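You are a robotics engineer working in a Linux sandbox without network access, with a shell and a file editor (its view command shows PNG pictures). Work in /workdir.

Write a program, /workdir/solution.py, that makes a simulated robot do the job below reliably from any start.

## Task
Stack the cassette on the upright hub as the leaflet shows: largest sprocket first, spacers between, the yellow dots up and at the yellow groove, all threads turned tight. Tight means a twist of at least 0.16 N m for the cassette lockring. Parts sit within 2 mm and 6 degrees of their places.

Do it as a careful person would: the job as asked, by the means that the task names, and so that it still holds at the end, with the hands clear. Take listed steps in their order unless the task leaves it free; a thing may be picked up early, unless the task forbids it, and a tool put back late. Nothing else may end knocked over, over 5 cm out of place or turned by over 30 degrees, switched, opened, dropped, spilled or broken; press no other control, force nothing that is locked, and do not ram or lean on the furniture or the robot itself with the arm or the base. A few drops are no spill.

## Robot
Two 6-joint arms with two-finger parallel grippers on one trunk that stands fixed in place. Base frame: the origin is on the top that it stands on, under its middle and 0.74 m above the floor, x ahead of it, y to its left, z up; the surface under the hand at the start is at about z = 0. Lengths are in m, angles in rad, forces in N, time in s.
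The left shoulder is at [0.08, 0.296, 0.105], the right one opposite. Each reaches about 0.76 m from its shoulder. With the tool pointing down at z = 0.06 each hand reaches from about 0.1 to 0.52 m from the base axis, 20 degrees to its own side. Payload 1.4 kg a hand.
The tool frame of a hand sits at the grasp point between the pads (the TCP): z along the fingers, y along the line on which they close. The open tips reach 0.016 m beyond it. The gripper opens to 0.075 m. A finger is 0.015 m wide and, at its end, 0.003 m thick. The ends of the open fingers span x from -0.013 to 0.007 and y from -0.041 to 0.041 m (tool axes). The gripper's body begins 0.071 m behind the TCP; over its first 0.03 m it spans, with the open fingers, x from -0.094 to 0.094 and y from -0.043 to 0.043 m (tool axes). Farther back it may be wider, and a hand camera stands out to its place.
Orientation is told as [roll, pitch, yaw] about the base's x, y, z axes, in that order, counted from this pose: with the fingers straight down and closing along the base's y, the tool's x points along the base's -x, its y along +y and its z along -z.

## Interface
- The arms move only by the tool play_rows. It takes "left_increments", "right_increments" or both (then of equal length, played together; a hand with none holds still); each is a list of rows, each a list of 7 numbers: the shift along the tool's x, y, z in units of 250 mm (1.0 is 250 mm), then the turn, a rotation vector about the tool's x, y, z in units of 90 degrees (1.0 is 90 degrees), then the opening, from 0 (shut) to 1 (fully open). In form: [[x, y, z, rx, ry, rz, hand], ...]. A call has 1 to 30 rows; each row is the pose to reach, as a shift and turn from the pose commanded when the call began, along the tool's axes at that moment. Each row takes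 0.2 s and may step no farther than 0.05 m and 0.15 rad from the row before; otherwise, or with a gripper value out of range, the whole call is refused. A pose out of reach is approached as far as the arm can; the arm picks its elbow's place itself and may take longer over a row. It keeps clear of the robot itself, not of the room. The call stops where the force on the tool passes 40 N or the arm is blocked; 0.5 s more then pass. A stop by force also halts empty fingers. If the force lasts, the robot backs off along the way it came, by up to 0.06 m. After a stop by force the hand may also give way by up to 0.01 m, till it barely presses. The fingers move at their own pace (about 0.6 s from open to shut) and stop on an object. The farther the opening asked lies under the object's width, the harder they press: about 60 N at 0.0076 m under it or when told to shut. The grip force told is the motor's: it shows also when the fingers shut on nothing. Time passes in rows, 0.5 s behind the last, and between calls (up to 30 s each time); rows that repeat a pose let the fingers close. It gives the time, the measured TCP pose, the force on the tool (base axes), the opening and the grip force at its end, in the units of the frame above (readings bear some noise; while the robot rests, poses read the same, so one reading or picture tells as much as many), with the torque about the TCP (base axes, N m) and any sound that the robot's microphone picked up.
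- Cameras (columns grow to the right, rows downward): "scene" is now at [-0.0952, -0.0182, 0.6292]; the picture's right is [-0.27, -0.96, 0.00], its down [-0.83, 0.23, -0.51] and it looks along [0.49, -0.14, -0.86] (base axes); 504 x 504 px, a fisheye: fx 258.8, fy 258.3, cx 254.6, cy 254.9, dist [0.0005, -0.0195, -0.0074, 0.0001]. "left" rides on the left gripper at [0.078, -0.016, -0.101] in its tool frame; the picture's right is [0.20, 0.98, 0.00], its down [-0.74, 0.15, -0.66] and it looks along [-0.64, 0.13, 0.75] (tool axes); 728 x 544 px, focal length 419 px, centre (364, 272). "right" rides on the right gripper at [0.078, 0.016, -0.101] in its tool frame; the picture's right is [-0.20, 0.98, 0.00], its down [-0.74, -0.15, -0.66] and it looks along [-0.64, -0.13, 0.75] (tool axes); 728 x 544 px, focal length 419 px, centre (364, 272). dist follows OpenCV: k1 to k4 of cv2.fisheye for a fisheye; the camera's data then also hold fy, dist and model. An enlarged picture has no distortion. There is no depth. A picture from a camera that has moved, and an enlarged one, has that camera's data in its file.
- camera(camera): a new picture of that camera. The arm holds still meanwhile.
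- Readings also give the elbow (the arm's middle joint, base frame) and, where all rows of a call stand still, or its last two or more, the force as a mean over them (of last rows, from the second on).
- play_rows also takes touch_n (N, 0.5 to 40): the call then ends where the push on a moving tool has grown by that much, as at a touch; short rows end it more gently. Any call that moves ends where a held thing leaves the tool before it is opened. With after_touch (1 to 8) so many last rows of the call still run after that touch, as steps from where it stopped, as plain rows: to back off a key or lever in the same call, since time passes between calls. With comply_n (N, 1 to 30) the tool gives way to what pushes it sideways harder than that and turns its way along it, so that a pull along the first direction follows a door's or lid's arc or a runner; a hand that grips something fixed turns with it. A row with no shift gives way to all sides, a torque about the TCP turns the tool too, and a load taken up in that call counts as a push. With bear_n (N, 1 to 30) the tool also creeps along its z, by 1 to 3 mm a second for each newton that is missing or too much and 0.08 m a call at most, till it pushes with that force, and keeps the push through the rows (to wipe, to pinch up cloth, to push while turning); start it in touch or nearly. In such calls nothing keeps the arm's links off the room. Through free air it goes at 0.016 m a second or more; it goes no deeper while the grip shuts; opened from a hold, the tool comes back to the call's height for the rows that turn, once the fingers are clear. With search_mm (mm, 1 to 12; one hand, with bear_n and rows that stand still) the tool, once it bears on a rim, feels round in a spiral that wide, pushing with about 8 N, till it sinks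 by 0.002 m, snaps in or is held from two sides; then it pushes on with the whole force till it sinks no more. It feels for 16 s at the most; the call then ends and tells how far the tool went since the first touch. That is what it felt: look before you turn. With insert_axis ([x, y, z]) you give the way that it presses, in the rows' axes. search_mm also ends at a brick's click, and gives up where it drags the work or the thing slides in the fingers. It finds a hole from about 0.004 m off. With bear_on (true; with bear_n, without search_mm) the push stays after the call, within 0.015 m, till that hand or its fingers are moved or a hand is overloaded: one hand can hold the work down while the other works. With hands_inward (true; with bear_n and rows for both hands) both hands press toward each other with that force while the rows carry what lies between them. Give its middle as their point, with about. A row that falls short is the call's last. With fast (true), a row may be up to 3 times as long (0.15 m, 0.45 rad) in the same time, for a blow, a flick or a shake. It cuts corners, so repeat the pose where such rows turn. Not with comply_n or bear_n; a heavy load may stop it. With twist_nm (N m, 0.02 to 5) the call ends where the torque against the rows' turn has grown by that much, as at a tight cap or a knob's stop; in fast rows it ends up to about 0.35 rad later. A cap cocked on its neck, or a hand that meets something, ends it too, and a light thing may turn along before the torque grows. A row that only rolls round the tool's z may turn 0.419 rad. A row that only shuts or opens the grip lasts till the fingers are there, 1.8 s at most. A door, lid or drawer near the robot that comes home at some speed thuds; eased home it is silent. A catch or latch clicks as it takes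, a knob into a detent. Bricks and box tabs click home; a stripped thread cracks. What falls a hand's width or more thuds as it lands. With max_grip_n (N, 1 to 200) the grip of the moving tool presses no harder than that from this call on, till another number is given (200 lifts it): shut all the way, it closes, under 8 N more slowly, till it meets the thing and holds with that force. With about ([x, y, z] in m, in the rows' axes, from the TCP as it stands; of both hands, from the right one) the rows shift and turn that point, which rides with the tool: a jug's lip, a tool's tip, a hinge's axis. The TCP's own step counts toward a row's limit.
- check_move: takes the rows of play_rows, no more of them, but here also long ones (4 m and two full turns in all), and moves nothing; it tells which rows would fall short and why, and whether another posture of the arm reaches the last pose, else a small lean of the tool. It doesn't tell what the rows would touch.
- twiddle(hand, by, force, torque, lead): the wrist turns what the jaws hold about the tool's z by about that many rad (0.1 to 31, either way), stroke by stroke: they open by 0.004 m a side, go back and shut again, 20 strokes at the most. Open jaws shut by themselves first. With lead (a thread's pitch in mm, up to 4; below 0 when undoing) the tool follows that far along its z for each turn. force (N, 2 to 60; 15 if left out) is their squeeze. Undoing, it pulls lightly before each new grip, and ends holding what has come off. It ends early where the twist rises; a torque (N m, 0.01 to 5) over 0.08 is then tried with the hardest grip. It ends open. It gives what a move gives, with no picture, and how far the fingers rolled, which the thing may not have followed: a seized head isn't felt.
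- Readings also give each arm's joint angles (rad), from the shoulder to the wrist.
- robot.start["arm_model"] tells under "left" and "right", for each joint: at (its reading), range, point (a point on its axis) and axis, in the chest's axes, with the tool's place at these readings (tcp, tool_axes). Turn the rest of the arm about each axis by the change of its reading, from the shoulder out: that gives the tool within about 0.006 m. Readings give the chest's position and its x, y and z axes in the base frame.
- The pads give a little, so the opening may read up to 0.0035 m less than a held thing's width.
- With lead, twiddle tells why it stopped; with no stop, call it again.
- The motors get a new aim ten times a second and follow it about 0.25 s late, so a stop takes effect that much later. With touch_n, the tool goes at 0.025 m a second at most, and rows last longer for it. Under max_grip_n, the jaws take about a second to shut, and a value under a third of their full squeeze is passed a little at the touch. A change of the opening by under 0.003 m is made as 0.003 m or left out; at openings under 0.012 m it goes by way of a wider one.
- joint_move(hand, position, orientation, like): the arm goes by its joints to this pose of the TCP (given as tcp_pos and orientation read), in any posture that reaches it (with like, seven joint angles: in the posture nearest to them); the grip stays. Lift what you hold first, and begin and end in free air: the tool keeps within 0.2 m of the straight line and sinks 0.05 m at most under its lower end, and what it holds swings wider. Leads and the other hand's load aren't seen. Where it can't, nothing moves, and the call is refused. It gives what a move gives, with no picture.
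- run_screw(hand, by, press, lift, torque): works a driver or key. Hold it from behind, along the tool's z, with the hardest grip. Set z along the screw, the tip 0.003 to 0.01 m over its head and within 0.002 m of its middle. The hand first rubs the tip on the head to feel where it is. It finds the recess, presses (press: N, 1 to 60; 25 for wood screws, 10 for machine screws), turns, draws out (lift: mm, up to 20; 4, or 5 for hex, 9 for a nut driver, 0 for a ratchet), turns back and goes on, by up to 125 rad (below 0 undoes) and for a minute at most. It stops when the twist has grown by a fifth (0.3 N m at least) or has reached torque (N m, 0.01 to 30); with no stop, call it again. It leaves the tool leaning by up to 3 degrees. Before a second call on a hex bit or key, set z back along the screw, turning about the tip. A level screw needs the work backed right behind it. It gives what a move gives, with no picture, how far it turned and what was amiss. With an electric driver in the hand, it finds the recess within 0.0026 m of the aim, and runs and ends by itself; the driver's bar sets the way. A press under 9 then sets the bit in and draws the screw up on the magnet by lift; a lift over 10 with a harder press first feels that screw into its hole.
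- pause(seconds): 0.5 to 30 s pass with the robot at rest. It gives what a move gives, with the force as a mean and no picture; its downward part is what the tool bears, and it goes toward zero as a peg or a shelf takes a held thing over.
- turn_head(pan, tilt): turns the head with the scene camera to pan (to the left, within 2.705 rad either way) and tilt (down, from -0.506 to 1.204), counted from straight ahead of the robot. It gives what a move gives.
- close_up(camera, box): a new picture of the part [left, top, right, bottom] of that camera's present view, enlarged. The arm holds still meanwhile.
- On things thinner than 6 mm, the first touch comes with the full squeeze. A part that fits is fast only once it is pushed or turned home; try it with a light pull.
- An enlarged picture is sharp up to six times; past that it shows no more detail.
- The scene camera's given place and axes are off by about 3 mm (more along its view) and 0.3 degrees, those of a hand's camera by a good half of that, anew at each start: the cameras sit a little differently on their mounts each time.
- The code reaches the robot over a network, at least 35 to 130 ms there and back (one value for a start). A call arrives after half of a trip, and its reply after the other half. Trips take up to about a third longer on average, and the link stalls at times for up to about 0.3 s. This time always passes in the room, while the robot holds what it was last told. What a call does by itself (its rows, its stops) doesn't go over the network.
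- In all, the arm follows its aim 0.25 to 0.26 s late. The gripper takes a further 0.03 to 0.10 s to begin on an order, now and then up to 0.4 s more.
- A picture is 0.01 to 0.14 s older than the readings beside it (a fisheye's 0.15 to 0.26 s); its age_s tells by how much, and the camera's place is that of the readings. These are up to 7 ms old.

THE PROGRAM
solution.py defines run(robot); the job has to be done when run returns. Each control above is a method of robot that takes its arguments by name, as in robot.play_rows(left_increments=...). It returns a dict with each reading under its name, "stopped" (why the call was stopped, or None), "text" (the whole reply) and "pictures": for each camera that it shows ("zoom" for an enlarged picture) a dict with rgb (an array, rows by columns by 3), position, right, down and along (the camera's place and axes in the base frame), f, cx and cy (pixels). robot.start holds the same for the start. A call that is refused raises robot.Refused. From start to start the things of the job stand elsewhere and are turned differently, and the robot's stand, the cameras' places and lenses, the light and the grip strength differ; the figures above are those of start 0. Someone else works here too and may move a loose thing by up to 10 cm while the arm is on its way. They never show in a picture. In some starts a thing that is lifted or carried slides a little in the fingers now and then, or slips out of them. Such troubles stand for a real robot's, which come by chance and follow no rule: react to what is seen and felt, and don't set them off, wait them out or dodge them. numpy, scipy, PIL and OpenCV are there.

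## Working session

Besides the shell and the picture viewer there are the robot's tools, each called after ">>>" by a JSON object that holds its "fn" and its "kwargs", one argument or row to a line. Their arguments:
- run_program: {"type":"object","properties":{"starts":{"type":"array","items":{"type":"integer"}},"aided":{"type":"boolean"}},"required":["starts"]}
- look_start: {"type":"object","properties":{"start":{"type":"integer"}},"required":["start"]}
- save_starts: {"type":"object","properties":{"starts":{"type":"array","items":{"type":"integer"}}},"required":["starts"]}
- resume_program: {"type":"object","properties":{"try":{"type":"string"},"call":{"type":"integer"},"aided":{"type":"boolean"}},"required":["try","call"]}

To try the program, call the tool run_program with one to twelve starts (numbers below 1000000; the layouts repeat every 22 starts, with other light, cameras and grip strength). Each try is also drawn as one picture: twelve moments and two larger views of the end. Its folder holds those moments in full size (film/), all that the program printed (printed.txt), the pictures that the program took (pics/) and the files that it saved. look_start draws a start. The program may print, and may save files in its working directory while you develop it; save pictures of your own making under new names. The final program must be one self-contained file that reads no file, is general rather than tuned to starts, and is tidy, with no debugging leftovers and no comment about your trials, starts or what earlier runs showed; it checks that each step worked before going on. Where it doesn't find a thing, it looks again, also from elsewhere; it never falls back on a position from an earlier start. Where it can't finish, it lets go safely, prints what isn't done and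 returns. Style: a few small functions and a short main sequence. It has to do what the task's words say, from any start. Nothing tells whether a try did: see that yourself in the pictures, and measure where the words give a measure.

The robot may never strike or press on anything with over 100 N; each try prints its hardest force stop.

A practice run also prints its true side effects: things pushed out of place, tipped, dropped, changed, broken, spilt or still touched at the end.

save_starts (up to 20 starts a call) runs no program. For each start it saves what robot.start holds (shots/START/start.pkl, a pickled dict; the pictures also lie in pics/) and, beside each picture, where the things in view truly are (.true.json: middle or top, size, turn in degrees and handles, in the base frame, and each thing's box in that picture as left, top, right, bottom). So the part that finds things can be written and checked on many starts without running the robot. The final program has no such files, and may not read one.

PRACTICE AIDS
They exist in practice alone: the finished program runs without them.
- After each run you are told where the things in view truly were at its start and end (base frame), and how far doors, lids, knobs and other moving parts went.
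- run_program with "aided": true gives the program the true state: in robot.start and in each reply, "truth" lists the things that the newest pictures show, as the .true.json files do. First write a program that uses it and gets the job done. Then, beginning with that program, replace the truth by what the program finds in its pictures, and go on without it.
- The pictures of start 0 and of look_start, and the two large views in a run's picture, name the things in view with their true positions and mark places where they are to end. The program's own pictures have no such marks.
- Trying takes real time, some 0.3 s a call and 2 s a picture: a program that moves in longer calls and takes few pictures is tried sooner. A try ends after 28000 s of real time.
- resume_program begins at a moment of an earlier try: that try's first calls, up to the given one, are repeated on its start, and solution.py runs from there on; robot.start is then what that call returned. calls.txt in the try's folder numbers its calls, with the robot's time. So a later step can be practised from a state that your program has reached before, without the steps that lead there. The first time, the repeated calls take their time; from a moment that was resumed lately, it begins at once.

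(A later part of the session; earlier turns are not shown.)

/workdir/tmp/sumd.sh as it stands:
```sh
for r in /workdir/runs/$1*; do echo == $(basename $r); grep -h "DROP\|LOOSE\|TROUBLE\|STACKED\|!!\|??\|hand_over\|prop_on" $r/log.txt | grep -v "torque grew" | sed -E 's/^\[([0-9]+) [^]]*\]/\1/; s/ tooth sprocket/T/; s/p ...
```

```bash
cd /workdir && for s in 518 519 520 521 522 523; do bash tmp/sumd.sh 081_start$s 130; done
```

```text
== 081_start518
60 DROP the 36T row 3 of 35 [340.2  60.2 152. ] [-52.  -96.8 -20.5]
95 LOOSE None dot True None
98   ?? trouble ('the 36T is not seen in the rack',) ['spot_racked', 'fetch_racked', 'pick_up', 'fetch']
138 LOOSE None dot True None
174 hand_over left w 21.1 0.0
186 hand_over right w 21.1 0.2
213 STACKED the 36T [ 0.   0.  -0.6] [-0.2  0.4  0. ]
223 DROP spacer 1 row 1 of 11 [ 351.7 -247.6   85.6] [ -2.2  -1.5 144. ]
246 LOOSE (([ 352., -248.,   23.]), 28) dot True None
274 STACKED spacer 1 [-0.  -0.3  0.4] [-0.3  0.6  0. ]
288 DROP the 32T row 0 of 34 [278.1 102.9 127. ] [-23.5 -94.4 -18.6]
323 LOOSE None dot True None
327   ?? trouble ('the 32T is not seen in the rack',) ['spot_racked', 'fetch_racked', 'pick_up', 'fetch']
367 LOOSE None dot True None
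404 hand_over left w 21.1 0.0
426 STACKED the 32T [-0.  -0.1  0.1] [-0.1  0.9  0.6]
445 DROP spacer 2 row 1 of 11 [ 317.2 -313.9   73.7] [  1.2   3.  135.9]
468 LOOSE (([ 317., -313.,   23.]), 28) dot True None
494 STACKED spacer 2 [-0.1 -0.6  0.4] [-0.3  0.4  0. ]
509 DROP the 28T row 2 of 33 [255.4 132.8 119. ] [ -16.4 -100.7   -9.4]
544 LOOSE None dot True None
547   ?? trouble ('the 28T is not seen in the rack',) ['spot_racked', 'fetch_racked', 'pick_up', 'fetch']
587 LOOSE None dot True None
588   ?? trouble ("the left camera can't get there",) ['vantage', 'hand_view', 'sighting', 'find_leaning', 'start_over']
615 hand_over left w 20.9 0.1
627 hand_over right w 21.1 0.0
648 STACKED the 28T [ 0.   0.  -0.2] [-0.2  0.2 -0.2]
674 STACKED spacer 3 [-0.  -0.1  0.9] [-0.4  0.5 -0. ]
689 DROP the 24T row 4 of 32 [265.8 133.7 126.7] [ -17.  -115.2    5.9]
712 LOOSE (([238., 142.,  27.]), 180) dot False None
729 prop_on_rack right w 43.2 0.0
729   ?? trouble ('the 24T lies too flat for a firm grip',) ['fetch_flat', 'pick_up', 'fetch']
759 LOOSE (([268., 199.,  15.]), 164) dot False None
771   !!  row 22 (left hand): the held thing left the tool
793 LOOSE (([122.,  78.,   9.]), 170) dot False None
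817 hand_over right w 53.4 0.0
839 STACKED the 24T [ 0.   0.  -0.5] [-0.4 -0.1 -0.2]
== 081_start519
98 DROP the 36T row 3 of 19 [484.5  80.6 155.4] [  75.9  -63.3 -129.2]
122 LOOSE (([540.,  42.,   7.]), 4) dot True None
133   ?? trouble ('the fingers have missed the 36T',) ['grip_edges', 'fetch_flat', 'pick_up']
163 LOOSE (([543.,  42.,   1.]), 0) dot True None
165   !!  row 30 (right hand): the arm was blocked (hand on something outside)
165   ?? trouble ('the right arm was held up',) ['follow', 'travel', 'hover_over', 'fetch_flat', 'pick_up']
170   !! ["right hand out of reach, approached as far as the arm can: row 18 (row 18: the arm can't take that pose from this postu
171   ?? trouble ('the right arm was held up',) ['follow', 'travel', 'park', 'survey', 'start_over']
173   !!  row 19 (right hand): the arm was blocked (hand on something outside)
173   ?? trouble ('the right arm was held up',) ['follow', 'travel', 'hover_over', 'fetch_flat', 'pick_up']
178   !! ['right hand out of reach, approached as far as the arm can: row 25 (row 25: the arm is stretched; short by 0.03 m and 0.
179   ?? trouble ('the right arm was held up',) ['follow', 'travel', 'park', 'survey', 'start_over']
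181   !!  row 15 (right hand): the force on the tool passed its limit at 40 N (the readings are from after the stop)
181   ?? trouble ('the right arm was held up',) ['follow', 'travel', 'hover_over', 'fetch_flat', 'pick_up']
210 LOOSE (([543.,  42.,   1.]), 0) dot True None
218   !!  row 3 (right hand): the held thing left the tool
218   ?? trouble ('the right arm was held up',) ['follow', 'prop_on_rack', 'fetch_flat', 'pick_up']
247 LOOSE (([545.,  43.,   1.]), 0) dot True None
253   ?? trouble ('the right hand touches something',) ['settle', 'catch_rim', 'prop_on_rack', 'fetch_flat']
282 LOOSE (([545.,  43.,   1.]), 0) dot True None
289   ?? trouble ('the right hand touches something',) ['settle', 'catch_rim', 'prop_on_rack', 'fetch_flat']
318 LOOSE (([545.,  43.,   1.]), 0) dot True None
329   ?? trouble ('the right hand touches something',) ['settle', 'catch_rim', 'prop_on_rack', 'fetch_flat']
358 LOOSE (([545.,  43.,   1.]), 0) dot True None
365   ?? trouble ('no hand can pick up the 36T',) ['plan_edge_grip', 'hover_over', 'fetch_flat', 'pick_up']
395 LOOSE (([545.,  43.,   1.]), 0) dot True None
403   !!  row 3 (right hand): the held thing left the tool
403   ?? trouble ('the right arm was held up',) ['follow', 'prop_on_rack', 'fetch_flat', 'pick_up']
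403 TROUBLE Trouble('the right arm was held up') [('stack', 1895), ('fetch', 9), ('fetch', 1848), ('pick_up', 1844), ('fetch_flat'
== 081_start520
57 DROP the 36T row 1 of 38 [372.8 107.  138. ] [-30.  -94.2  18. ]
91 LOOSE None dot True None
94   ?? trouble ('the 36T is not seen in the rack',) ['spot_racked', 'fetch_racked', 'pick_up', 'fetch']
134 LOOSE None dot True None
145   ?? trouble ('the fingers have missed the 36T',) ['pinch', 'fetch_leaning', 'pick_up']
186 LOOSE None dot False None
200   ?? trouble ('the fingers have missed the 36T',) ['pinch', 'fetch_leaning', 'pick_up']
242 LOOSE None dot False None
247   ?? trouble ("the left camera can't get there",) ['vantage', 'hand_view', 'sighting', 'find_leaning', 'start_over']
287 hand_over left w 20.8 0.1
310 STACKED the 36T [ 0.1  0.4 -0.3] [ 0.1  0.2 -0. ]
321 DROP spacer 1 row 2 of 10 [ 369.  -242.5  103.4] [ -4.4  -4.4 151. ]
344 LOOSE (([ 367., -243.,   13.]), 0) dot True None
373 STACKED spacer 1 [0.  0.  0.3] [ 0.1  0.6 -0. ]
399 DROP the 32T row 0 of 39 [334.3 105.5 124.4] [-26.7 -88.   25.2]
434 LOOSE None dot True None
437   ?? trouble ('the 32T is not seen in the rack',) ['spot_racked', 'fetch_racked', 'pick_up', 'fetch']
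477 LOOSE None dot True None
487   ?? trouble ('the fingers have missed the 32T',) ['pinch', 'fetch_leaning', 'pick_up']
526 LOOSE None dot False None
535   ?? trouble ("the left camera can't get there",) ['vantage', 'hand_view', 'sighting', 'find_leaning', 'start_over']
540   ?? trouble ("the right camera can't get there",) ['vantage', 'hand_view', 'sighting', 'find_leaning', 'start_over']
549   ?? trouble ('the 32T is not seen in the rack',) ['spot_racked', 'fetch_racked', 'pick_up', 'fetch']
589 LOOSE None dot False None
595   ?? trouble ("the left camera can't get there",) ['vantage', 'hand_view', 'sighting', 'find_leaning', 'start_over']
599   ?? trouble ("the right camera can't get there",) ['vantage', 'hand_view', 'sighting', 'find_leaning', 'start_over']
608   ?? trouble ('the 32T is not seen in the rack',) ['spot_racked', 'fetch_racked', 'pick_up', 'fetch']
649 LOOSE None dot False None
654   ?? trouble ("the left camera can't get there",) ['vantage', 'hand_view', 'sighting', 'find_leaning', 'start_over']
664   ?? trouble ('the 32T is not seen in its place',) ['spot_flat', 'fetch_leaning', 'pick_up', 'fetch']
703 LOOSE None dot False None
705   ?? trouble ('no hand can pick up the 32T',) ['plan_edge_grip', 'hover_over', 'fetch_flat', 'pick_up']
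745 LOOSE None dot False None
759   ?? trouble ("the left camera can't get there",) ['vantage', 'hand_view', 'sighting', 'find_leaning', 'start_over']
766   ?? trouble ('the 32T is not seen in its place',) ['spot_flat', 'fetch_leaning', 'pick_up', 'fetch']
790 TROUBLE RuntimeError('time') [('stack', 1895), ('fetch', 9), ('fetch', 1848), ('start_over', 1814), ('fl', 21), ('find_loose',
== 081_start521
53 DROP the 36T row 5 of 32 [406.  186.7 215.4] [ -14.  -117.9   47.7]
54   !! play_rows None ['heard: thud']
76 LOOSE (([482., 211.,   1.]), 0) dot True None
86 prop_on_rack left w 67.1 0.1
86   ?? trouble ('the 36T lies too flat for a firm grip',) ['fetch_flat', 'pick_up', 'fetch']
115 LOOSE (([399., 184.,  17.]), 12) dot True None
142 hand_over left w 74.6 0.1
166 STACKED the 36T [0.  0.1 0.2] [ 0.1  0.2 -0.8]
174 DROP spacer 1 row 0 of 10 [ 306.3 -209.8   52.5] [  1.2   0.2 148.3]
207 LOOSE None dot True None
234 STACKED spacer 1 [0.  0.1 1.3] [-0.6 -0.1  0. ]
258 DROP the 32T row 0 of 39 [313.9 142.1 129.4] [-39.1 -86.6  65.5]
281 LOOSE (([385., 161.,  20.]), 16) dot True None
317 hand_over left w 67.8 0.1
339 STACKED the 32T [-0.  -0.   1.8] [-2.   4.1  1. ]
348 DROP spacer 2 row 4 of 15 [ 336.8 -203.8  202.4] [-19.6 -14.6 141.8]
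371 LOOSE (([ 342., -202.,   20.]), 21) dot True None
398 STACKED spacer 2 [-0.  -0.1  1.1] [-0.1 -0.   0. ]
437 DROP the 28T row 5 of 24 [297.  134.6 184.4] [  88.3  -48.9 -106.1]
438   !! play_rows None ['heard: thud']
461 LOOSE (([367., 144.,  25.]), 24) dot True None
467   !!  row 2 (left hand): the held thing left the tool
467   ?? trouble ('the left arm was held up',) ['follow', 'grip', 'grip_edges', 'fetch_flat']
496 LOOSE (([388., 132.,  20.]), 19) dot True None
505   ?? trouble ('the fingers have missed the 28T',) ['grip_edges', 'fetch_flat', 'pick_up']
545 LOOSE (([386., 154.,  19.]), 18) dot True None
567   !!  row 5 (left hand): the held thing left the tool
589 LOOSE (([370., 137.,  24.]), 23) dot True None
615 hand_over left w 61.6 0.0
636 STACKED the 28T [0.  0.1 0. ] [ 0.1 -0.2  0. ]
665 STACKED spacer 3 [-0.  0.  1.] [0.4 0.2 0. ]
691 DROP the 24T row 2 of 27 [265.  106.5 120.4] [   1.8 -102.5   39.2]
725 LOOSE None dot True None
729   ?? trouble ('the 24T is not seen in the rack',) ['spot_racked', 'fetch_racked', 'pick_up', 'fetch']
768 LOOSE None dot True None
811 hand_over left w 51.5 0.1
832 STACKED the 24T [0.  0.2 0.1] [-0.1 -0.3 -0.5]
== 081_start522
47 DROP the 36T row 5 of 37 [ 410.6 -188.7  153.5] [  -1.5 -100.8  -20.4]
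48   !! play_rows None ['heard: thud']
70 LOOSE (([ 504., -220.,    1.]), 0) dot True None
84 prop_on_rack right w 67.3 0.1
84   ?? trouble ('the 36T lies too flat for a firm grip',) ['fetch_flat', 'pick_up', 'fetch']
113 LOOSE (([ 455., -223.,   16.]), 12) dot True None
120   !!  row 2 (right hand): the held thing left the tool
120   ?? trouble ('the right arm was held up',) ['follow', 'grip', 'grip_edges', 'fetch_flat']
121   !!  row 1 (right hand): the held thing left the tool
149 LOOSE (([ 454., -220.,   16.]), 12) dot True None
173 hand_over right w 74.9 0.0
187 hand_over left w 21.3 0.1
202 hand_over right w 20.9 0.0
214 hand_over left w 21.3 0.2
214   ?? trouble ('no hand gets a grip on the 36T that suits the hub',) ['ready_holder', 'put_on', 'stack', 'run']
226 hand_over right w 21.3 0.1
228   ?? trouble ("the right camera can't get there",) ['vantage', 'watchers', 'put_on_pinched', 'put_on']
249 STACKED the 36T [ 0.1  0.1 -0.4] [0.  0.1 0.3]
261 DROP spacer 1 row 3 of 11 [ 258.3 -578.7  166. ] [-13.5   8.8 165.1]
262   !! play_rows None ['heard: thud']
284 LOOSE (([ 252., -570.,   27.]), 42) dot True None
284   ?? trouble ('no hand can pick up spacer 1',) ['plan_edge_grip', 'hover_over', 'fetch_flat', 'pick_up']
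311 LOOSE (([ 252., -570.,   27.]), 42) dot True None
311   ?? trouble ('no hand can pick up spacer 1',) ['plan_edge_grip', 'hover_over', 'fetch_flat', 'pick_up']
337 LOOSE (([ 252., -570.,   27.]), 42) dot True None
337   ?? trouble ('no hand can pick up spacer 1',) ['plan_edge_grip', 'hover_over', 'fetch_flat', 'pick_up']
363 LOOSE (([ 252., -570.,   27.]), 42) dot True None
363   ?? trouble ('no hand can pick up spacer 1',) ['plan_edge_grip', 'hover_over', 'fetch_flat', 'pick_up']
389 LOOSE (([ 252., -570.,   27.]), 42) dot True None
389   ?? trouble ('no hand can pick up spacer 1',) ['plan_edge_grip', 'hover_over', 'fetch_flat', 'pick_up']
415 LOOSE (([ 252., -570.,   27.]), 42) dot True None
415   ?? trouble ('no hand can pick up spacer 1',) ['plan_edge_grip', 'hover_over', 'fetch_flat', 'pick_up']
441 LOOSE (([ 252., -570.,   27.]), 42) dot True None
441   ?? trouble ('no hand can pick up spacer 1',) ['plan_edge_grip', 'hover_over', 'fetch_flat', 'pick_up']
467 LOOSE (([ 252., -570.,   27.]), 42) dot True None
467   ?? trouble ('no hand can pick up spacer 1',) ['plan_edge_grip', 'hover_over', 'fetch_flat', 'pick_up']
493 LOOSE (([ 252., -570.,   27.]), 42) dot True None
493   ?? trouble ('no hand can pick up spacer 1',) ['plan_edge_grip', 'hover_over', 'fetch_flat', 'pick_up']
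519 LOOSE (([ 252., -570.,   27.]), 42) dot True None
519   ?? trouble ('no hand can pick up spacer 1',) ['plan_edge_grip', 'hover_over', 'fetch_flat', 'pick_up']
519 TROUBLE Trouble('no hand can pick up spacer 1') [('stack', 1895), ('fetch', 9), ('fetch', 1848), ('pick_up', 1844), ('fetch_fl
== 081_start523
59 DROP the 36T row 5 of 28 [517.  264.1 178.7] [  12.1 -117.8   64.2]
60   !! play_rows None ['heard: thud']
92 LOOSE None dot True None
97   ?? trouble ('the 36T is not seen in the rack',) ['spot_racked', 'fetch_racked', 'pick_up', 'fetch']
137 LOOSE None dot True None
139   ?? trouble ("the right camera can't get there",) ['vantage', 'hand_view', 'sighting', 'find_leaning', 'start_over']
167 hand_over left w 21.1 0.0
189 STACKED the 36T [-0.   0.1 -0.1] [-0.2  0.2  0.2]
199 DROP spacer 1 row 3 of 12 [ 322.5 -113.   103.8] [  1.4   6.3 162.8]
223 LOOSE (([ 325., -114.,   25.]), 1) dot True None
252 STACKED spacer 1 [ 0.  -0.3  0.6] [-0.4  0.4 -0. ]
276 DROP the 32T row 3 of 29 [438.2 249.8 156.9] [  12.5 -111.2   51.1]
299 LOOSE (([480., 314.,  20.]), 16) dot True None
306   !!  row 4 (left hand): the held thing left the tool
328 LOOSE (([473., 321.,  20.]), 17) dot True None
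369 hand_over left w 69.8 0.1
391 STACKED the 32T [ 0.  -0.1  1.7] [-0.3  3.   0.8]
402 DROP spacer 2 row 0 of 10 [ 366.3 -187.5   50.1] [  1.    0.5 152.7]
435 LOOSE None dot True None
462 STACKED spacer 2 [ 0.  -0.1  0.4] [-0.5  0.3 -0. ]
476 DROP the 28T row 1 of 28 [386.8 245.3 129.3] [ 17.6 -98.6  33.4]
509 LOOSE None dot True None
513   ?? trouble ('the 28T is not seen in the rack',) ['spot_racked', 'fetch_racked', 'pick_up', 'fetch']
552 LOOSE None dot True None
556   ?? trouble ("the left camera can't get there",) ['vantage', 'hand_view', 'sighting', 'find_leaning', 'start_over']
561   ?? trouble ("the right camera can't get there",) ['vantage', 'fetch_leaning', 'pick_up', 'fetch']
599 LOOSE None dot False None
604   ?? trouble ("the right camera can't get there",) ['vantage', 'fetch_leaning', 'pick_up', 'fetch']
642 LOOSE None dot False None
660   ?? trouble ('the 28T is not seen in its place',) ['spot_flat', 'fetch_leaning', 'pick_up', 'fetch']
699 LOOSE None dot False None
699   ?? trouble ("the right camera can't get there",) ['vantage', 'hand_view', 'sighting', 'find_leaning', 'start_over']
713   ?? trouble ("the right camera can't get there",) ['vantage', 'fetch_leaning', 'pick_up', 'fetch']
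750 LOOSE None dot False None
755   ?? trouble ("the right camera can't get there",) ['vantage', 'fetch_leaning', 'pick_up', 'fetch']
792 LOOSE None dot False None
794   ?? trouble ("the right camera can't get there",) ['vantage', 'fetch_leaning', 'pick_up', 'fetch']
834 LOOSE None dot False None
841   ?? trouble ("the left camera can't get there",) ['vantage', 'hand_view', 'sighting', 'find_leaning', 'start_over']
842   ?? trouble ("the right camera can't get there",) ['vantage', 'hand_view', 'sighting', 'find_leaning', 'start_over']
844   ?? trouble ('the 28T is not seen in the rack',) ['spot_racked', 'fetch_racked', 'pick_up', 'fetch']
883 LOOSE None dot False None
883   ?? trouble ("the right camera can't get there",) ['vantage', 'hand_view', 'sighting', 'find_leaning', 'start_over']
899 TROUBLE RuntimeError('time') [('stack', 1895), ('fetch', 9), ('fetch', 1848), ('pick_up', 1844), ('fetch_flat', 1360), ('hover
```

```bash
cd /workdir && grep -n "" runs/081_start516/log.txt | awk -F: '$1>0' | grep -A75 "CHECKPOINT 18" | cut -c1-170 | cut -d: -f2- | grep -v "sighting\|listcomp" | head -70
```

```text
[669 1337s 2049r] CHECKPOINT 18 call 669
[669 1337s 2049r] plan the 11 tooth sprocket right lean 25 head -172 turn 0 0.0
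[671 1342s 2052r] f115 spot_flat share 0.55 off [3.  2.7 0.6] [-0.2  0.3  1.5] at [ 179.8 -531.1   25.5]
[671 1342s 2052r] f116 spot_flat share 0.58 off [-1.5 -0.1 -0.9] [ 0.3 -0.5  0.1] at [ 181.3 -531.1   24.6]
[676 1348s 2055r] grip_edges right P [ 174.6 -531.6   39.8] lag [-0.   0.   0.1] [-0. -0.  0.] F [-0.4, -0.4, 0.3] w 47.4 56.5
[678 1351s 2059r]   !! play_rows stopped in row 5 (right hand): the held thing left the tool; the commanded pose is now the measured one []
[711 1394s 2121r] loose None
[711 1394s 2121r] plan the 11 tooth sprocket right lean 25 head -172 turn 0 0.1
[713 1399s 2124r] f141 spot_flat share 0.21 off [ 4.4  1.1 12.3] [-0.1  1.2  0.8] at [ 176.9 -532.    37. ]
[713 1399s 2124r] f142 <genexpr> share 0.19 off [-0.5  3.4  0.3] [  1.5 -15.4  -9.1] at [ 181.7 -534.5   24.9]
[713 1399s 2124r] f143 <genexpr> share 0.3 off [-13.5   0.8  26. ] [-14.7 -18.7 -15.5] at [ 195.  -525.8   50. ]
[713 1399s 2124r] f144 <genexpr> share 0.21 off [-7.6  7.  11.5] [-1.6 16.2 10.3] at [ 185.5 -532.4   39.4]
[713 1399s 2124r] f145 <genexpr> share 0.22 off [-2.2  7.7 17.5] [ -8.7  14.7 -10.6] at [ 179.4 -536.4   43. ]
[713 1399s 2124r] f146 <genexpr> share 0.22 off [-10.9 -18.9   8.4] [ 0.4  4.2 -4.7] at [ 187.5 -512.4   37.3]
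[713 1399s 2124r] f147 <genexpr> share 0.26 off [-22.7   9.9  19.4] [ -1.9 -30.6   1.5] at [ 199.  -544.2   47. ]
[713 1399s 2125r] f148 <genexpr> share 0.2 off [ -2.7 -17.    9.1] [-16.7   5.3  -5.9] at [ 181.2 -519.5   40.4]
[713 1399s 2125r] f149 <genexpr> share 0.2 off [  0.  -13.5  10.4] [-9.9 12.2 11. ] at [ 181.6 -520.5   38.1]
[713 1399s 2125r] f150 <genexpr> share 0.28 off [ -6.3 -20.3  14.2] [ -8.8 -12.2   0.6] at [ 192.3 -518.5   44.1]
[713 1399s 2125r] f151 <genexpr> share 0.21 off [-4.7  6.  -1.2] [  2.9  -2.7 -11.2] at [ 185.3 -537.    21.7]
[713 1399s 2125r] f152 <genexpr> share 0.41 off [ 0.1 -7.8 21.7] [ 1.9 -4.1  4.1] at [ 191.9 -523.7   43.7]
[713 1399s 2126r] f153 <genexpr> share 0.2 off [-1.8 -5.8  0.4] [-1.  -3.9 -7.1] at [ 183.3 -525.3   23.9]
[713 1399s 2126r] f154 <genexpr> share 0.33 off [-1.  -5.5 25.2] [-18.3 -14.    6.9] at [ 188.5 -515.9   44.2]
[713 1399s 2126r]   ?? trouble ('the 11 tooth sprocket is not seen in its place',) ['spot_flat', 'hover_over', 'fetch_flat', 'pick_up']
[741 1414s 2156r] loose [ 351.3 -263.8   18.4] [ 10.8 143.5 -46.2]
[741 1414s 2156r]   ?? trouble ('no hand can pick up the 11 tooth sprocket',) ['plan_edge_grip', 'hover_over', 'fetch_flat', 'pick_up']
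```

```bash
cd /workdir && ls runs/081_start516/ | grep -v "^f[0-9]" | head -40; ls runs/081_start516/pics | wc -l; sed -n 670,716p runs/081_start516/calls.txt | cut -c1-150; grep "loose \|sighting\|listcomp" runs/081_start516/log.txt | cut -c1-150 | head -64
```

```text
calls.txt
ck_0.pkl
ck_1.pkl
ck_10.pkl
ck_11.pkl
ck_12.pkl
ck_13.pkl
ck_14.pkl
ck_15.pkl
ck_16.pkl
ck_17.pkl
ck_18.pkl
ck_2.pkl
ck_3.pkl
ck_4.pkl
ck_5.pkl
ck_6.pkl
ck_7.pkl
ck_8.pkl
ck_9.pkl
ck_end.pkl
film
film.png
log.txt
pics
printed.txt
solution.py
706
670 1341.7 s play_rows
671 1341.8 s close_up
672 1343.6 s play_rows
673 1344.4 s play_rows
674 1345.4 s play_rows
675 1346.6 s play_rows
676 1347.5 s play_rows
677 1349.1 s play_rows
678 1351.4 s play_rows
679 1355.8 s play_rows
680 1355.9 s close_up
681 1356.1 s close_up
682 1356.3 s close_up
683 1356.6 s close_up
684 1356.8 s close_up
685 1357.1 s close_up
686 1357.3 s close_up
687 1357.6 s close_up
688 1357.8 s close_up
689 1358.0 s close_up
690 1358.2 s close_up
691 1358.4 s close_up
692 1358.7 s close_up
693 1358.9 s close_up
694 1359.1 s close_up
695 1359.4 s close_up
696 1359.6 s close_up
697 1359.8 s close_up
698 1360.1 s close_up
699 1360.3 s close_up
700 1360.5 s close_up
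701 1369.4 s play_rows
702 1369.5 s camera
703 1372.1 s play_rows
704 1372.2 s camera
705 1380.1 s play_rows
706 1381.3 s play_rows
707 1388.0 s play_rows
708 1389.6 s play_rows
709 1389.7 s camera
710 1393.9 s play_rows
711 1394.0 s camera
712 1399.0 s play_rows
713 1399.1 s close_up
714 1402.2 s play_rows
715 1403.4 s play_rows
716 1404.8 s play_rows
[700 1356s 2085r] f117 sighting share 0.42 off [-0.8  2.1  1.1] [ 1.5 -2.9 -0.6] at [ 440.3 -156.6   -0.5]
[700 1356s 2085r] f118 sighting share 0.48 off [1.  3.1 0.8] [-5.6  6.8 -0.7] at [ 439.6 -153.9    2.3]
[700 1356s 2086r] f119 sighting share 0.5 off [ 0.2  4.2 -3. ] [ 4.6 -3.5 -0.9] at [ 400.1 -147.    29.6]
[700 1356s 2087r] f120 sighting share 0.44 off [-0.1  2.5  2.2] [ 3.5 -2.2 -0.7] at [ 439.2 -155.7    1.1]
[700 1356s 2087r] f121 sighting share 0.44 off [-1.2  0.4 -1.8] [3.  2.  0.5] at [ 439.4 -156.4    1.6]
[700 1356s 2088r] f122 sighting share 0.44 off [-0.1  0.4 -1.1] [-2.7  0.5  0.4] at [ 440.7 -156.9    0.2]
[700 1356s 2088r] f123 sighting share 0.47 off [-3.   5.8 -2.1] [6.3 6.1 0.2] at [ 441.7 -165.2    7. ]
[700 1356s 2088r] f124 sighting share 0.43 off [-3.9 -2.4  3.1] [-0.6 -2.9  0.2] at [ 403.8 -152.6   41.9]
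[700 1356s 2089r] f125 sighting share 0.47 off [-1.4  0.2  0.6] [-1.9  7.6  1. ] at [ 383.  -290.2   15. ]
[700 1356s 2089r] f126 sighting share 0.42 off [ 1.   2.5 -0.3] [-2.1  7.9 -1. ] at [ 439.7 -154.8    0.8]
[700 1356s 2090r] f127 sighting share 0.46 off [-2.8  1.7 -3.1] [ 1.9  2.7 -1.4] at [ 388.3 -163.3   33.5]
[700 1356s 2090r] f128 sighting share 0.44 off [ 2.1 -2.1 -3.1] [-12.2   4.1   0.3] at [ 440.3 -168.8    5.6]
[711 1394s 2117r] f129 sighting share 0.48 off [ 2.7 -6.4  0.8] [-2.8 -3.7 -0.4] at [ 335.9 -227.5    0.5]
[711 1394s 2117r] f130 sighting share 0.43 off [ 1.3 -2.3  8.6] [-1.9 -0.9 -1.1] at [ 335.2 -224.1    8.7]
[711 1394s 2118r] f131 sighting share 0.49 off [ 3.9 -0.1 -0.6] [4.  1.9 0.5] at [ 338.9 -219.8   -3.3]
[711 1394s 2118r] f132 sighting share 0.47 off [2.3 1.1 4.6] [-4.7 -0.8  1.5] at [ 350.8 -230.4   17.2]
[711 1394s 2118r] f133 sighting share 0.45 off [ 3.5 -1.7  4.2] [ 6.1  6.1 -0.1] at [ 239.4 -214.5   14.1]
[711 1394s 2119r] f134 sighting share 0.5 off [4.1 0.4 0.5] [4.2 0.3 0.5] at [ 339.  -219.4   -2.1]
[711 1394s 2119r] f135 sighting share 0.5 off [ 1.2 -2.2  7.6] [ 2.  -1.  -0.6] at [ 332.5 -222.    10.4]
[711 1394s 2119r] f136 sighting share 0.51 off [ 2.5 -6.6 -3.6] [-1.2 -1.3 -0.4] at [ 335.8 -228.2   -1.5]
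[711 1394s 2120r] f137 sighting share 0.46 off [ 2.6 -6.7  2.1] [-1.   6.3  1.4] at [ 335.9 -225.8    7.1]
[711 1394s 2120r] f138 sighting share 0.49 off [ 3.6 -0.1 -2.3] [8.2 2.5 0.8] at [ 338.5 -220.1   -4.3]
[711 1394s 2120r] f139 sighting share 0.45 off [-2.8 -3.3  3.8] [-1.2 -4.7 -0.8] at [ 334.  -223.9    4.6]
[711 1394s 2121r] f140 sighting share 0.55 off [-4.9 -1.7  1.8] [-0.  -5.3  0.8] at [ 337.1 -228.8   17.8]
[711 1394s 2121r] loose None
[741 1414s 2153r] f155 sighting share 0.44 off [-0.9  1.7  1.1] [ 1.8 -4.4 -0.7] at [ 440.2 -156.9   -0.4]
[741 1414s 2154r] f156 sighting share 0.46 off [1.  3.1 0.9] [-5.6  7.  -0.5] at [ 439.5 -153.9    2.4]
[741 1414s 2154r] f157 sighting share 0.51 off [-0.   4.4 -2.8] [ 4.7 -2.8 -0.6] at [ 399.9 -146.9   29.8]
[741 1414s 2154r] f158 sighting share 0.44 off [-0.1  2.4  2.7] [ 3.2 -1.8 -0.7] at [ 439.  -155.7    1.5]
[741 1414s 2155r] f159 sighting share 0.42 off [-0.5  0.7 -0.7] [3.5 1.8 0.1] at [ 439.1 -156.2    2.9]
[741 1414s 2155r] f160 sighting share 0.4 off [-1.3 -0.1  0.5] [ 2.2 -1.8 -0.8] at [ 438.8 -157.2    1.1]
[741 1414s 2155r] f161 sighting share 0.49 off [-3.5  5.7 -1.8] [6.  6.1 0.3] at [ 441.3 -165.     7.4]
[741 1414s 2155r] f162 sighting share 0.43 off [-3.  -2.4  2.2] [-1.4 -2.   0.8] at [ 404.9 -152.6   41.3]
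[741 1414s 2156r] f163 sighting share 0.47 off [ 0.4  0.8 -0.1] [-1.4 -1.3  0.2] at [ 439.1 -156.4    1.4]
[741 1414s 2156r] f164 sighting share 0.35 off [-2.  -1.3 -1.2] [-0.5  0.2  0.8] at [ 350.6 -254.3    8. ]
[741 1414s 2156r] f165 sighting share 0.48 off [-2.8  2.  -2.9] [ 1.9  2.6 -1.2] at [ 388.2 -163.2   33.8]
[741 1414s 2156r] f166 sighting share 0.57 off [-0.5  0.5  1.1] [-0.1 -6.1  1.2] at [ 352.6 -264.5   16.8]
[741 1414s 2156r] loose [ 351.3 -263.8   18.4] [ 10.8 143.5 -46.2]
[767 1426s 2181r] f167 sighting share 0.42 off [ 1.1  1.3 -0.4] [-5.1 -1.   0.3] at [ 442.7 -157.3   -0.9]
[767 1426s 2182r] f168 sighting share 0.51 off [0.9 2.8 1.4] [-5.6  6.8 -0.5] at [ 439.2 -153.9    2.8]
[767 1426s 2182r] f169 sighting share 0.5 off [ 0.3  4.1 -3.5] [ 4.9 -3.  -0.6] at [ 400.4 -147.1   29. ]
[767 1426s 2182r] f170 sighting share 0.43 off [0.5 2.4 1.1] [ 0.1 -3.8 -0.3] at [ 440.2 -156.1    0.4]
[767 1426s 2183r] f171 sighting share 0.51 off [-1.2  0.1 -2.1] [6.6 4.1 0.2] at [ 439.6 -156.6    1.3]
[767 1426s 2183r] f172 sighting share 0.44 off [-0.3  1.2 -1.5] [-0.3  1.7 -0.9] at [ 440.7 -156.3   -0.5]
[767 1426s 2183r] f173 sighting share 0.47 off [-3.   5.8 -2.1] [6.  6.  0.2] at [ 441.7 -165.2    7. ]
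[767 1426s 2183r] f174 sighting share 0.46 off [-4.  -2.6  3.1] [-1.3 -3.3  0.1] at [ 403.7 -152.8   42. ]
[767 1426s 2184r] f175 sighting share 0.48 off [0.2 0.9 0.5] [-0.2  0.4 -0.3] at [ 438.7 -156.     1.8]
[767 1426s 2184r] f176 sighting share 0.55 off [-0.4  0.7  0.1] [-0.2 -5.7  1.3] at [ 353.  -264.9   16. ]
[767 1426s 2184r] f177 sighting share 0.46 off [-2.8 -1.  -2. ] [ 4.9 -5.9 -0.5] at [ 388.5 -166.2   33.2]
[767 1426s 2184r] f178 sighting share 0.52 off [-0.5  0.8 -1.2] [2.6 3.3 1.6] at [ 353.7 -264.8   15.5]
[778 1470s 2212r] f179 sighting share 0.38 off [0.8 5.2 0.3] [-2.5  0.5 -0. ] at [ 278.1 -126.8   10.5]
[778 1470s 2212r] f180 sighting share 0.44 off [ -4.   -1.8 -10.3] [-3.9  0.3  0.4] at [ 353.9 -210.8   -6.6]
[778 1470s 2213r] f181 sighting share 0.48 off [-5.2 -5.2 -4.9] [-2.2 -2.9  1.2] at [ 353.2 -212.2    0.3]
[778 1470s 2213r] f182 sighting share 0.46 off [-2.5 -5.5  3.1] [5.5 4.6 0.2] at [ 283.8 -201.2   -4.3]
[778 1470s 2213r] f183 sighting share 0.47 off [ 7.8 -1.6 -3. ] [-1.   0.   0.5] at [ 365.9 -207.     4.8]
[778 1470s 2213r] f184 sighting share 0.44 off [3.  2.1 0.5] [-1.7  3.3 -0.4] at [ 360.7 -203.3    4.2]
[778 1470s 2213r] f185 sighting share 0.5 off [ 2.6  0.3 -4.3] [ 8.8 -1.9 -0.3] at [ 362.4 -206.2  -10.7]
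[778 1470s 2213r] f186 sighting share 0.36 off [ 2.9  4.1 -0.1] [-1.6 -0.6 -0.4] at [ 371.1 -210.8    0.3]
[778 1470s 2214r] f187 sighting share 0.46 off [ 2.5  2.4 -3.8] [2.7 1.7 0. ] at [ 362.7 -205.2   -6.7]
[778 1470s 2214r] f188 sighting share 0.45 off [ 5.2 -0.9 -2.4] [ 6.3 -1.5  0.8] at [ 243.7 -220.1    9.7]
[778 1470s 2214r] f189 sighting share 0.45 off [ 5.7 -0.9 -3.1] [ 2.9 -4.7 -0.2] at [ 243.2 -222.1    4.3]
[778 1470s 2214r] f190 sighting share 0.54 off [ 2.5  3.6 -1. ] [-10.5  -3.5   0.3] at [ 361.3 -201.7    6. ]
[778 1470s 2214r] loose None
[808 1492s 2252r] f205 sighting share 0.45 off [-0.9  1.8  1. ] [ 1.9 -4.  -0.5] at [ 440.3 -156.8   -0.5]
```

```bash
cd /workdir && ls runs/081_start516/pics | sed -n '1,4p'; ls runs/081_start516/pics | grep "^6[789]\|^7[01]" | grep png | tr '\n' ' '; ls runs/081_start516/pics | tail -4; ls runs/081_start516/film; cat tmp/m.py; cat src/c_see.py
```

```text
000_left.json
000_left.png
000_right.json
000_right.png
673_zoom.png 691_zoom.png 693_zoom.png 708_zoom.png 998_zoom.json
998_zoom.png
999_zoom.json
999_zoom.png
00_0s.png
01_61s.png
02_129s.png
03_219s.png
04_348s.png
05_532s.png
06_824s.png
07_1028s.png
08_1269s.png
09_1426s.png
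10_1686s.png
11_1890s.png
"""montage: python3 tmp/m.py cols width run:fit ... or paths"""
import sys,glob,cv2,numpy as np
cols,w=int(sys.argv[1]),int(sys.argv[2]);ims=[]
for a in sys.argv[3:]:
    if ':' in a:
        r,n=a.split(':');a=(sorted(glob.glob(f'/workdir/runs/{r}*/pics/{n[1:]}_*.png')) if n[0]=='p' else sorted(glob.glob(f'/workdir/runs/{r}*/f{int(n):03d}_*.jpg')))[0]
    im=cv2.imread(a);h=w*3//4;s=min(w/im.shape[1],h/im.shape[0]);im=cv2.resize(im,None,fx=s,fy=s,interpolation=cv2.INTER_AREA)
    c=np.zeros((h,w,3),np.uint8);c[:im.shape[0],:im.shape[1]]=im[:h,:w];cv2.putText(c,a.split('_start')[-1][:26],(3,14),0,.5,(0,255,255),1);ims.append(c)
while len(ims)%cols: ims.append(0*ims[0])
cv2.imwrite('/workdir/tmp/a.png',np.vstack([np.hstack(ims[i:i+cols]) for i in range(0,len(ims),cols)]))


# ---------------------------------------------------------------- fitting edge models to pictures

TINTS = {"light": [[0.33, 0.34, 0.33]], "dark": [[-0.33, -0.34, -0.33]], "yellow": [[0.5, 0.5, -1]],
         "dot": [[0, 0.7, -0.7]], "blue": [[-1, 0, 1]], "red": [[1, -1, 0]], "any": 0.7 * np.eye(3)}


def camera_pose(picture):
    u, _, v = np.linalg.svd(np.c_[picture["right"], picture["down"], picture["along"]])
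    return pose(picture["position"], u @ v)


def pixels(picture, points):
    """Where points, given in the camera's axes, show in a picture."""
    xy = points[..., :2] / np.maximum(points[..., 2:], 1e-3)
    if "dist" in picture:
        r = norm(xy, axis=-1, keepdims=True) + 1e-9
        xy = xy / r * np.arctan(r) * np.polyval([*picture["dist"][::-1], 1], np.arctan(r) ** 2)
    focal, centre = np.float32([[picture["f"], picture.get("fy", picture["f"])], [picture["cx"], picture["cy"]]])
    return xy * focal + centre - 0.5


def enlarge(robot, camera, picture, place, point, size):
    seen = apply(inv(place), np.array([point]))[0]
    shape = np.array(picture["rgb"].shape[1::-1], float)
    half = min(picture["f"] * size / norm(seen) / shape[1], 1) * shape / 2
    middle = np.clip(pixels(picture, seen) + 0.5, half, shape - half)
    box = [float(v) for v in (*(middle - half), *(middle + half))]
    return robot.close_up(camera=camera, box=box)["pictures"]["zoom"]


def sample(image, spots):
    spots = spots.astype(np.float32)
    values = cv2.remap(image, spots[..., 0], spots[..., 1], cv2.INTER_LINEAR, borderMode=cv2.BORDER_REPLICATE)
    return values.reshape(*spots.shape[:2], -1)


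class View:
    """A picture and the pose of its camera."""

    def __init__(self, picture, place=None):
        self.picture, self.place = picture, camera_pose(picture) if place is None else place
        self.smooth = cv2.GaussianBlur(picture["rgb"].astype(np.float32), (0, 0), 0.8) / 255
        self.tints = {}

    def tint(self, name):
        """The dots may lie in shadow, so their tint doesn't go by brightness."""
        if name not in self.tints:
            shades = self.smooth / (self.smooth.sum(-1, keepdims=True) + 0.1) if name == "dot" else self.smooth
            self.tints[name] = shades @ np.float32(TINTS[name]).T
        return self.tints[name]

    def pixels(self, points):
        return pixels(self.picture, apply(inv(self.place), points))

    def shows(self, spots):
        return ((spots > 2) & (spots < np.array(self.smooth.shape[1::-1]) - 3)).all(-1)

    def scale(self, T):
        return self.picture["f"] / norm(T[:3, 3] - self.place[:3, 3])

    def at_height(self, T, height):
        """T, shifted along the line of sight to that height."""
        sight = T[:3, 3] - self.place[:3, 3]
        return moved(T, sight * (height - T[2, 3]) / sight[2])

    def outline(self, edges, T):
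        """The edge points that count from here, their pixels and their outward normals in the picture."""
        points, along, out = edges((inv(T) @ self.place)[:3, 3])
        spots, ahead, outside = (self.pixels(apply(T, points + 1e-4 * step)) for step in (0, along, out))
        normals = unit(ahead - spots)[:, ::-1] * [-1, 1]
        return points, spots, normals * np.sign(((outside - spots) * normals).sum(1))[:, None]

    def contrast(self, name, spots, across):
        step = sample(self.tint(name), spots - across) - sample(self.tint(name), spots + across)
        return (norm(step, axis=-1) if name == "any" else step[..., 0]) * self.shows(spots)

    def ranked(self, model, T, poses, blur):
        """The poses near T, in the order of how well the model's edges lie on edges in the picture."""
        score = 0
        for name, edges in model:
            points, _, normals = self.outline(edges, T)
            if len(points):
                spots = pixels(self.picture, apply(np.float32(inv(self.place) @ poses), np.float32(points)))
                score += np.clip(self.contrast(name, spots, normals * max(1.5, blur * self.scale(T))), -0.05, 0.12).sum(1)
        return poses[np.argsort(-score)]

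    def slide(self, model, T, reach):
        """Shifts T across the line of sight to where the model matches best."""
        shifts = np.stack(grid(*[np.linspace(-reach, reach, 41)] * 2), -1)
        return self.ranked(model, T, moved(T, shifts[norm(shifts, axis=1) <= reach] @ self.place[:3, :2].T), reach / 20)[0]

    def search(self, mark, model, T, spread):
        """Of many poses that keep the mark where it shows at T, the one that matches best."""
        sight, starts = unit(T[:3, 3] - self.place[:3, 3]), T[None]
        for size, pinned in ((1, mark), (0.3, model)):
            pivots = pose(RANDOM.choice(self.outline(pinned[0][1], T)[0], 1500))
            depths = size * RANDOM.normal(size=1500) / norm(sight @ T[:3, :3] / spread[:3])
            turns = twist(RANDOM.normal(size=(1500, 6)) * np.r_[0.0003, 0.0003, 0.0003, size * np.array(spread[3:])])
            tries = moved(RANDOM.choice(starts, 1500) @ pivots, np.outer(depths, sight)) @ turns @ inv(pivots)
            starts = self.ranked(model, T, tries, 0.0007)[:30]
        return starts[0]

    def find(self, mark, model, guess, reach, spread):
        """Finds a mark of the model within reach of the guess, then the pose round it that fits best."""
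        T = self.slide(mark, guess, reach)
        return best_fit(self.fit(model, self.search(mark, model, T, spread), spread, T) for _ in range(4))

    def probe(self, name, edges, T, reach):
        """For each edge point: how far off the picture's edge lies, how that changes with T, a weight and a tolerance."""
        points, spots, normals = self.outline(edges, T)
        if not len(points):
            return np.zeros(0), np.zeros((0, 6)), np.zeros(0), np.zeros(0)
        rates = np.stack([((self.pixels(apply(T, points + 1e-4 * e)) - spots) * normals).sum(1) for e in (X, Y, Z)], 1) * 1e4
        span = int(max(3, reach * self.scale(T)))
        steps = np.arange(-span, span + 1)
        slope = self.contrast(name, spots[:, None] + normals[:, None] * steps[:, None], normals[:, None]) / 2
        best = np.argmax(slope * (1 - 0.5 * (steps / span) ** 2), 1)
        inner = np.clip(best, 1, 2 * span - 1)
        a, b, c = (slope[np.arange(len(best)), inner + i] for i in (-1, 0, 1))
        off = steps[inner] + np.clip((a - c) / (2 * (a - 2 * b + c) - 1e-9), -1, 1)
        weight = ((best == inner) & (b > 0.008)) * np.minimum(b / 0.03, 1)
        return off, np.c_[rates, np.cross(points, rates)], weight, np.full(len(off), max(1, span / 4))

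    def fit(self, model, T, spread, guess=None):
        """The pose near T at which the model fits, within about spread (m and rad, in its own axes) of the guess."""
        guess, prior = T if guess is None else guess, np.diag(1 / np.square(spread))
        for reach in np.repeat((0.002, 0.0012, 0.0007, 0.0004), 2):
            off, rates, weight, tolerance = map(np.concatenate, zip(*[self.probe(*part, T, reach) for part in model]))
            change, pull = np.zeros(6), prior @ untwist(inv(guess) @ T)
            for _ in range(5):
                trust = weight / (1 + ((off - rates @ change) / tolerance) ** 2) ** 2 / tolerance**2
                firmness = rates.T @ (rates * trust[:, None]) + prior
                change = np.linalg.solve(firmness, rates.T @ (trust * off) - pull)
            T = T @ twist(change)
        return Fit(T, np.mean((weight > 0) & (abs(off - rates @ change) < 1)), firmness)


class Fit:
    """A fitted pose, the share of the model's edges that lie on edges in the picture, and the pose's firmness."""

    def __init__(self, place, share, firmness):
        self.place, self.share, self.firmness = place, share, firmness


def best_fit(fits):
    return max(fits, key=lambda fit: fit.share)
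```

```bash
cd /workdir && python3 tmp/m.py 3 520 081_start516:116 081_start516:141 081_start516:166 081_start516:119 081_start516:140 runs/081_start516/film/11_1890s.png; ls runs/081_start516/pics | grep json | sort -n | awk -F_ '$1>660 && $1<1000' | tr '\n' ' ' | cut -c1-1500
```

```text
663_zoom.json 665_zoom.json 673_zoom.json 691_zoom.json 693_zoom.json 708_zoom.json 725_zoom.json 727_zoom.json 736_zoom.json 737_zoom.json 738_zoom.json 739_zoom.json 740_zoom.json 741_zoom.json 742_zoom.json 743_zoom.json 744_zoom.json 745_zoom.json 746_zoom.json 747_zoom.json 748_zoom.json 749_zoom.json 750_zoom.json 751_zoom.json 752_zoom.json 753_zoom.json 754_zoom.json 755_zoom.json 756_zoom.json 758_left.json 760_left.json 765_right.json 767_right.json 769_zoom.json 777_scene.json 778_zoom.json 779_zoom.json 780_zoom.json 781_zoom.json 782_zoom.json 783_zoom.json 784_zoom.json 785_zoom.json 786_zoom.json 787_zoom.json 788_zoom.json 789_zoom.json 790_zoom.json 791_zoom.json 792_zoom.json 793_zoom.json 794_zoom.json 795_zoom.json 796_zoom.json 797_zoom.json 798_zoom.json 803_scene.json 804_zoom.json 805_zoom.json 806_zoom.json 807_zoom.json 808_zoom.json 809_zoom.json 810_zoom.json 811_zoom.json 812_zoom.json 813_zoom.json 814_zoom.json 815_zoom.json 816_zoom.json 817_zoom.json 818_zoom.json 819_zoom.json 820_zoom.json 821_zoom.json 822_zoom.json 823_zoom.json 824_zoom.json 826_left.json 828_left.json 833_right.json 835_right.json 837_zoom.json 844_scene.json 845_zoom.json 846_zoom.json 847_zoom.json 848_zoom.json 849_zoom.json 850_zoom.json 851_zoom.json 852_zoom.json 853_zoom.json 854_zoom.json 855_zoom.json 856_zoom.json 857_zoom.json 858_zoom.json 859_zoom.json 860_zoom.json 861_zoom.json 862_zoom.json 863_zoom.json 864_zoom.json 865_zoom.json 867_left.json 869_left.
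```

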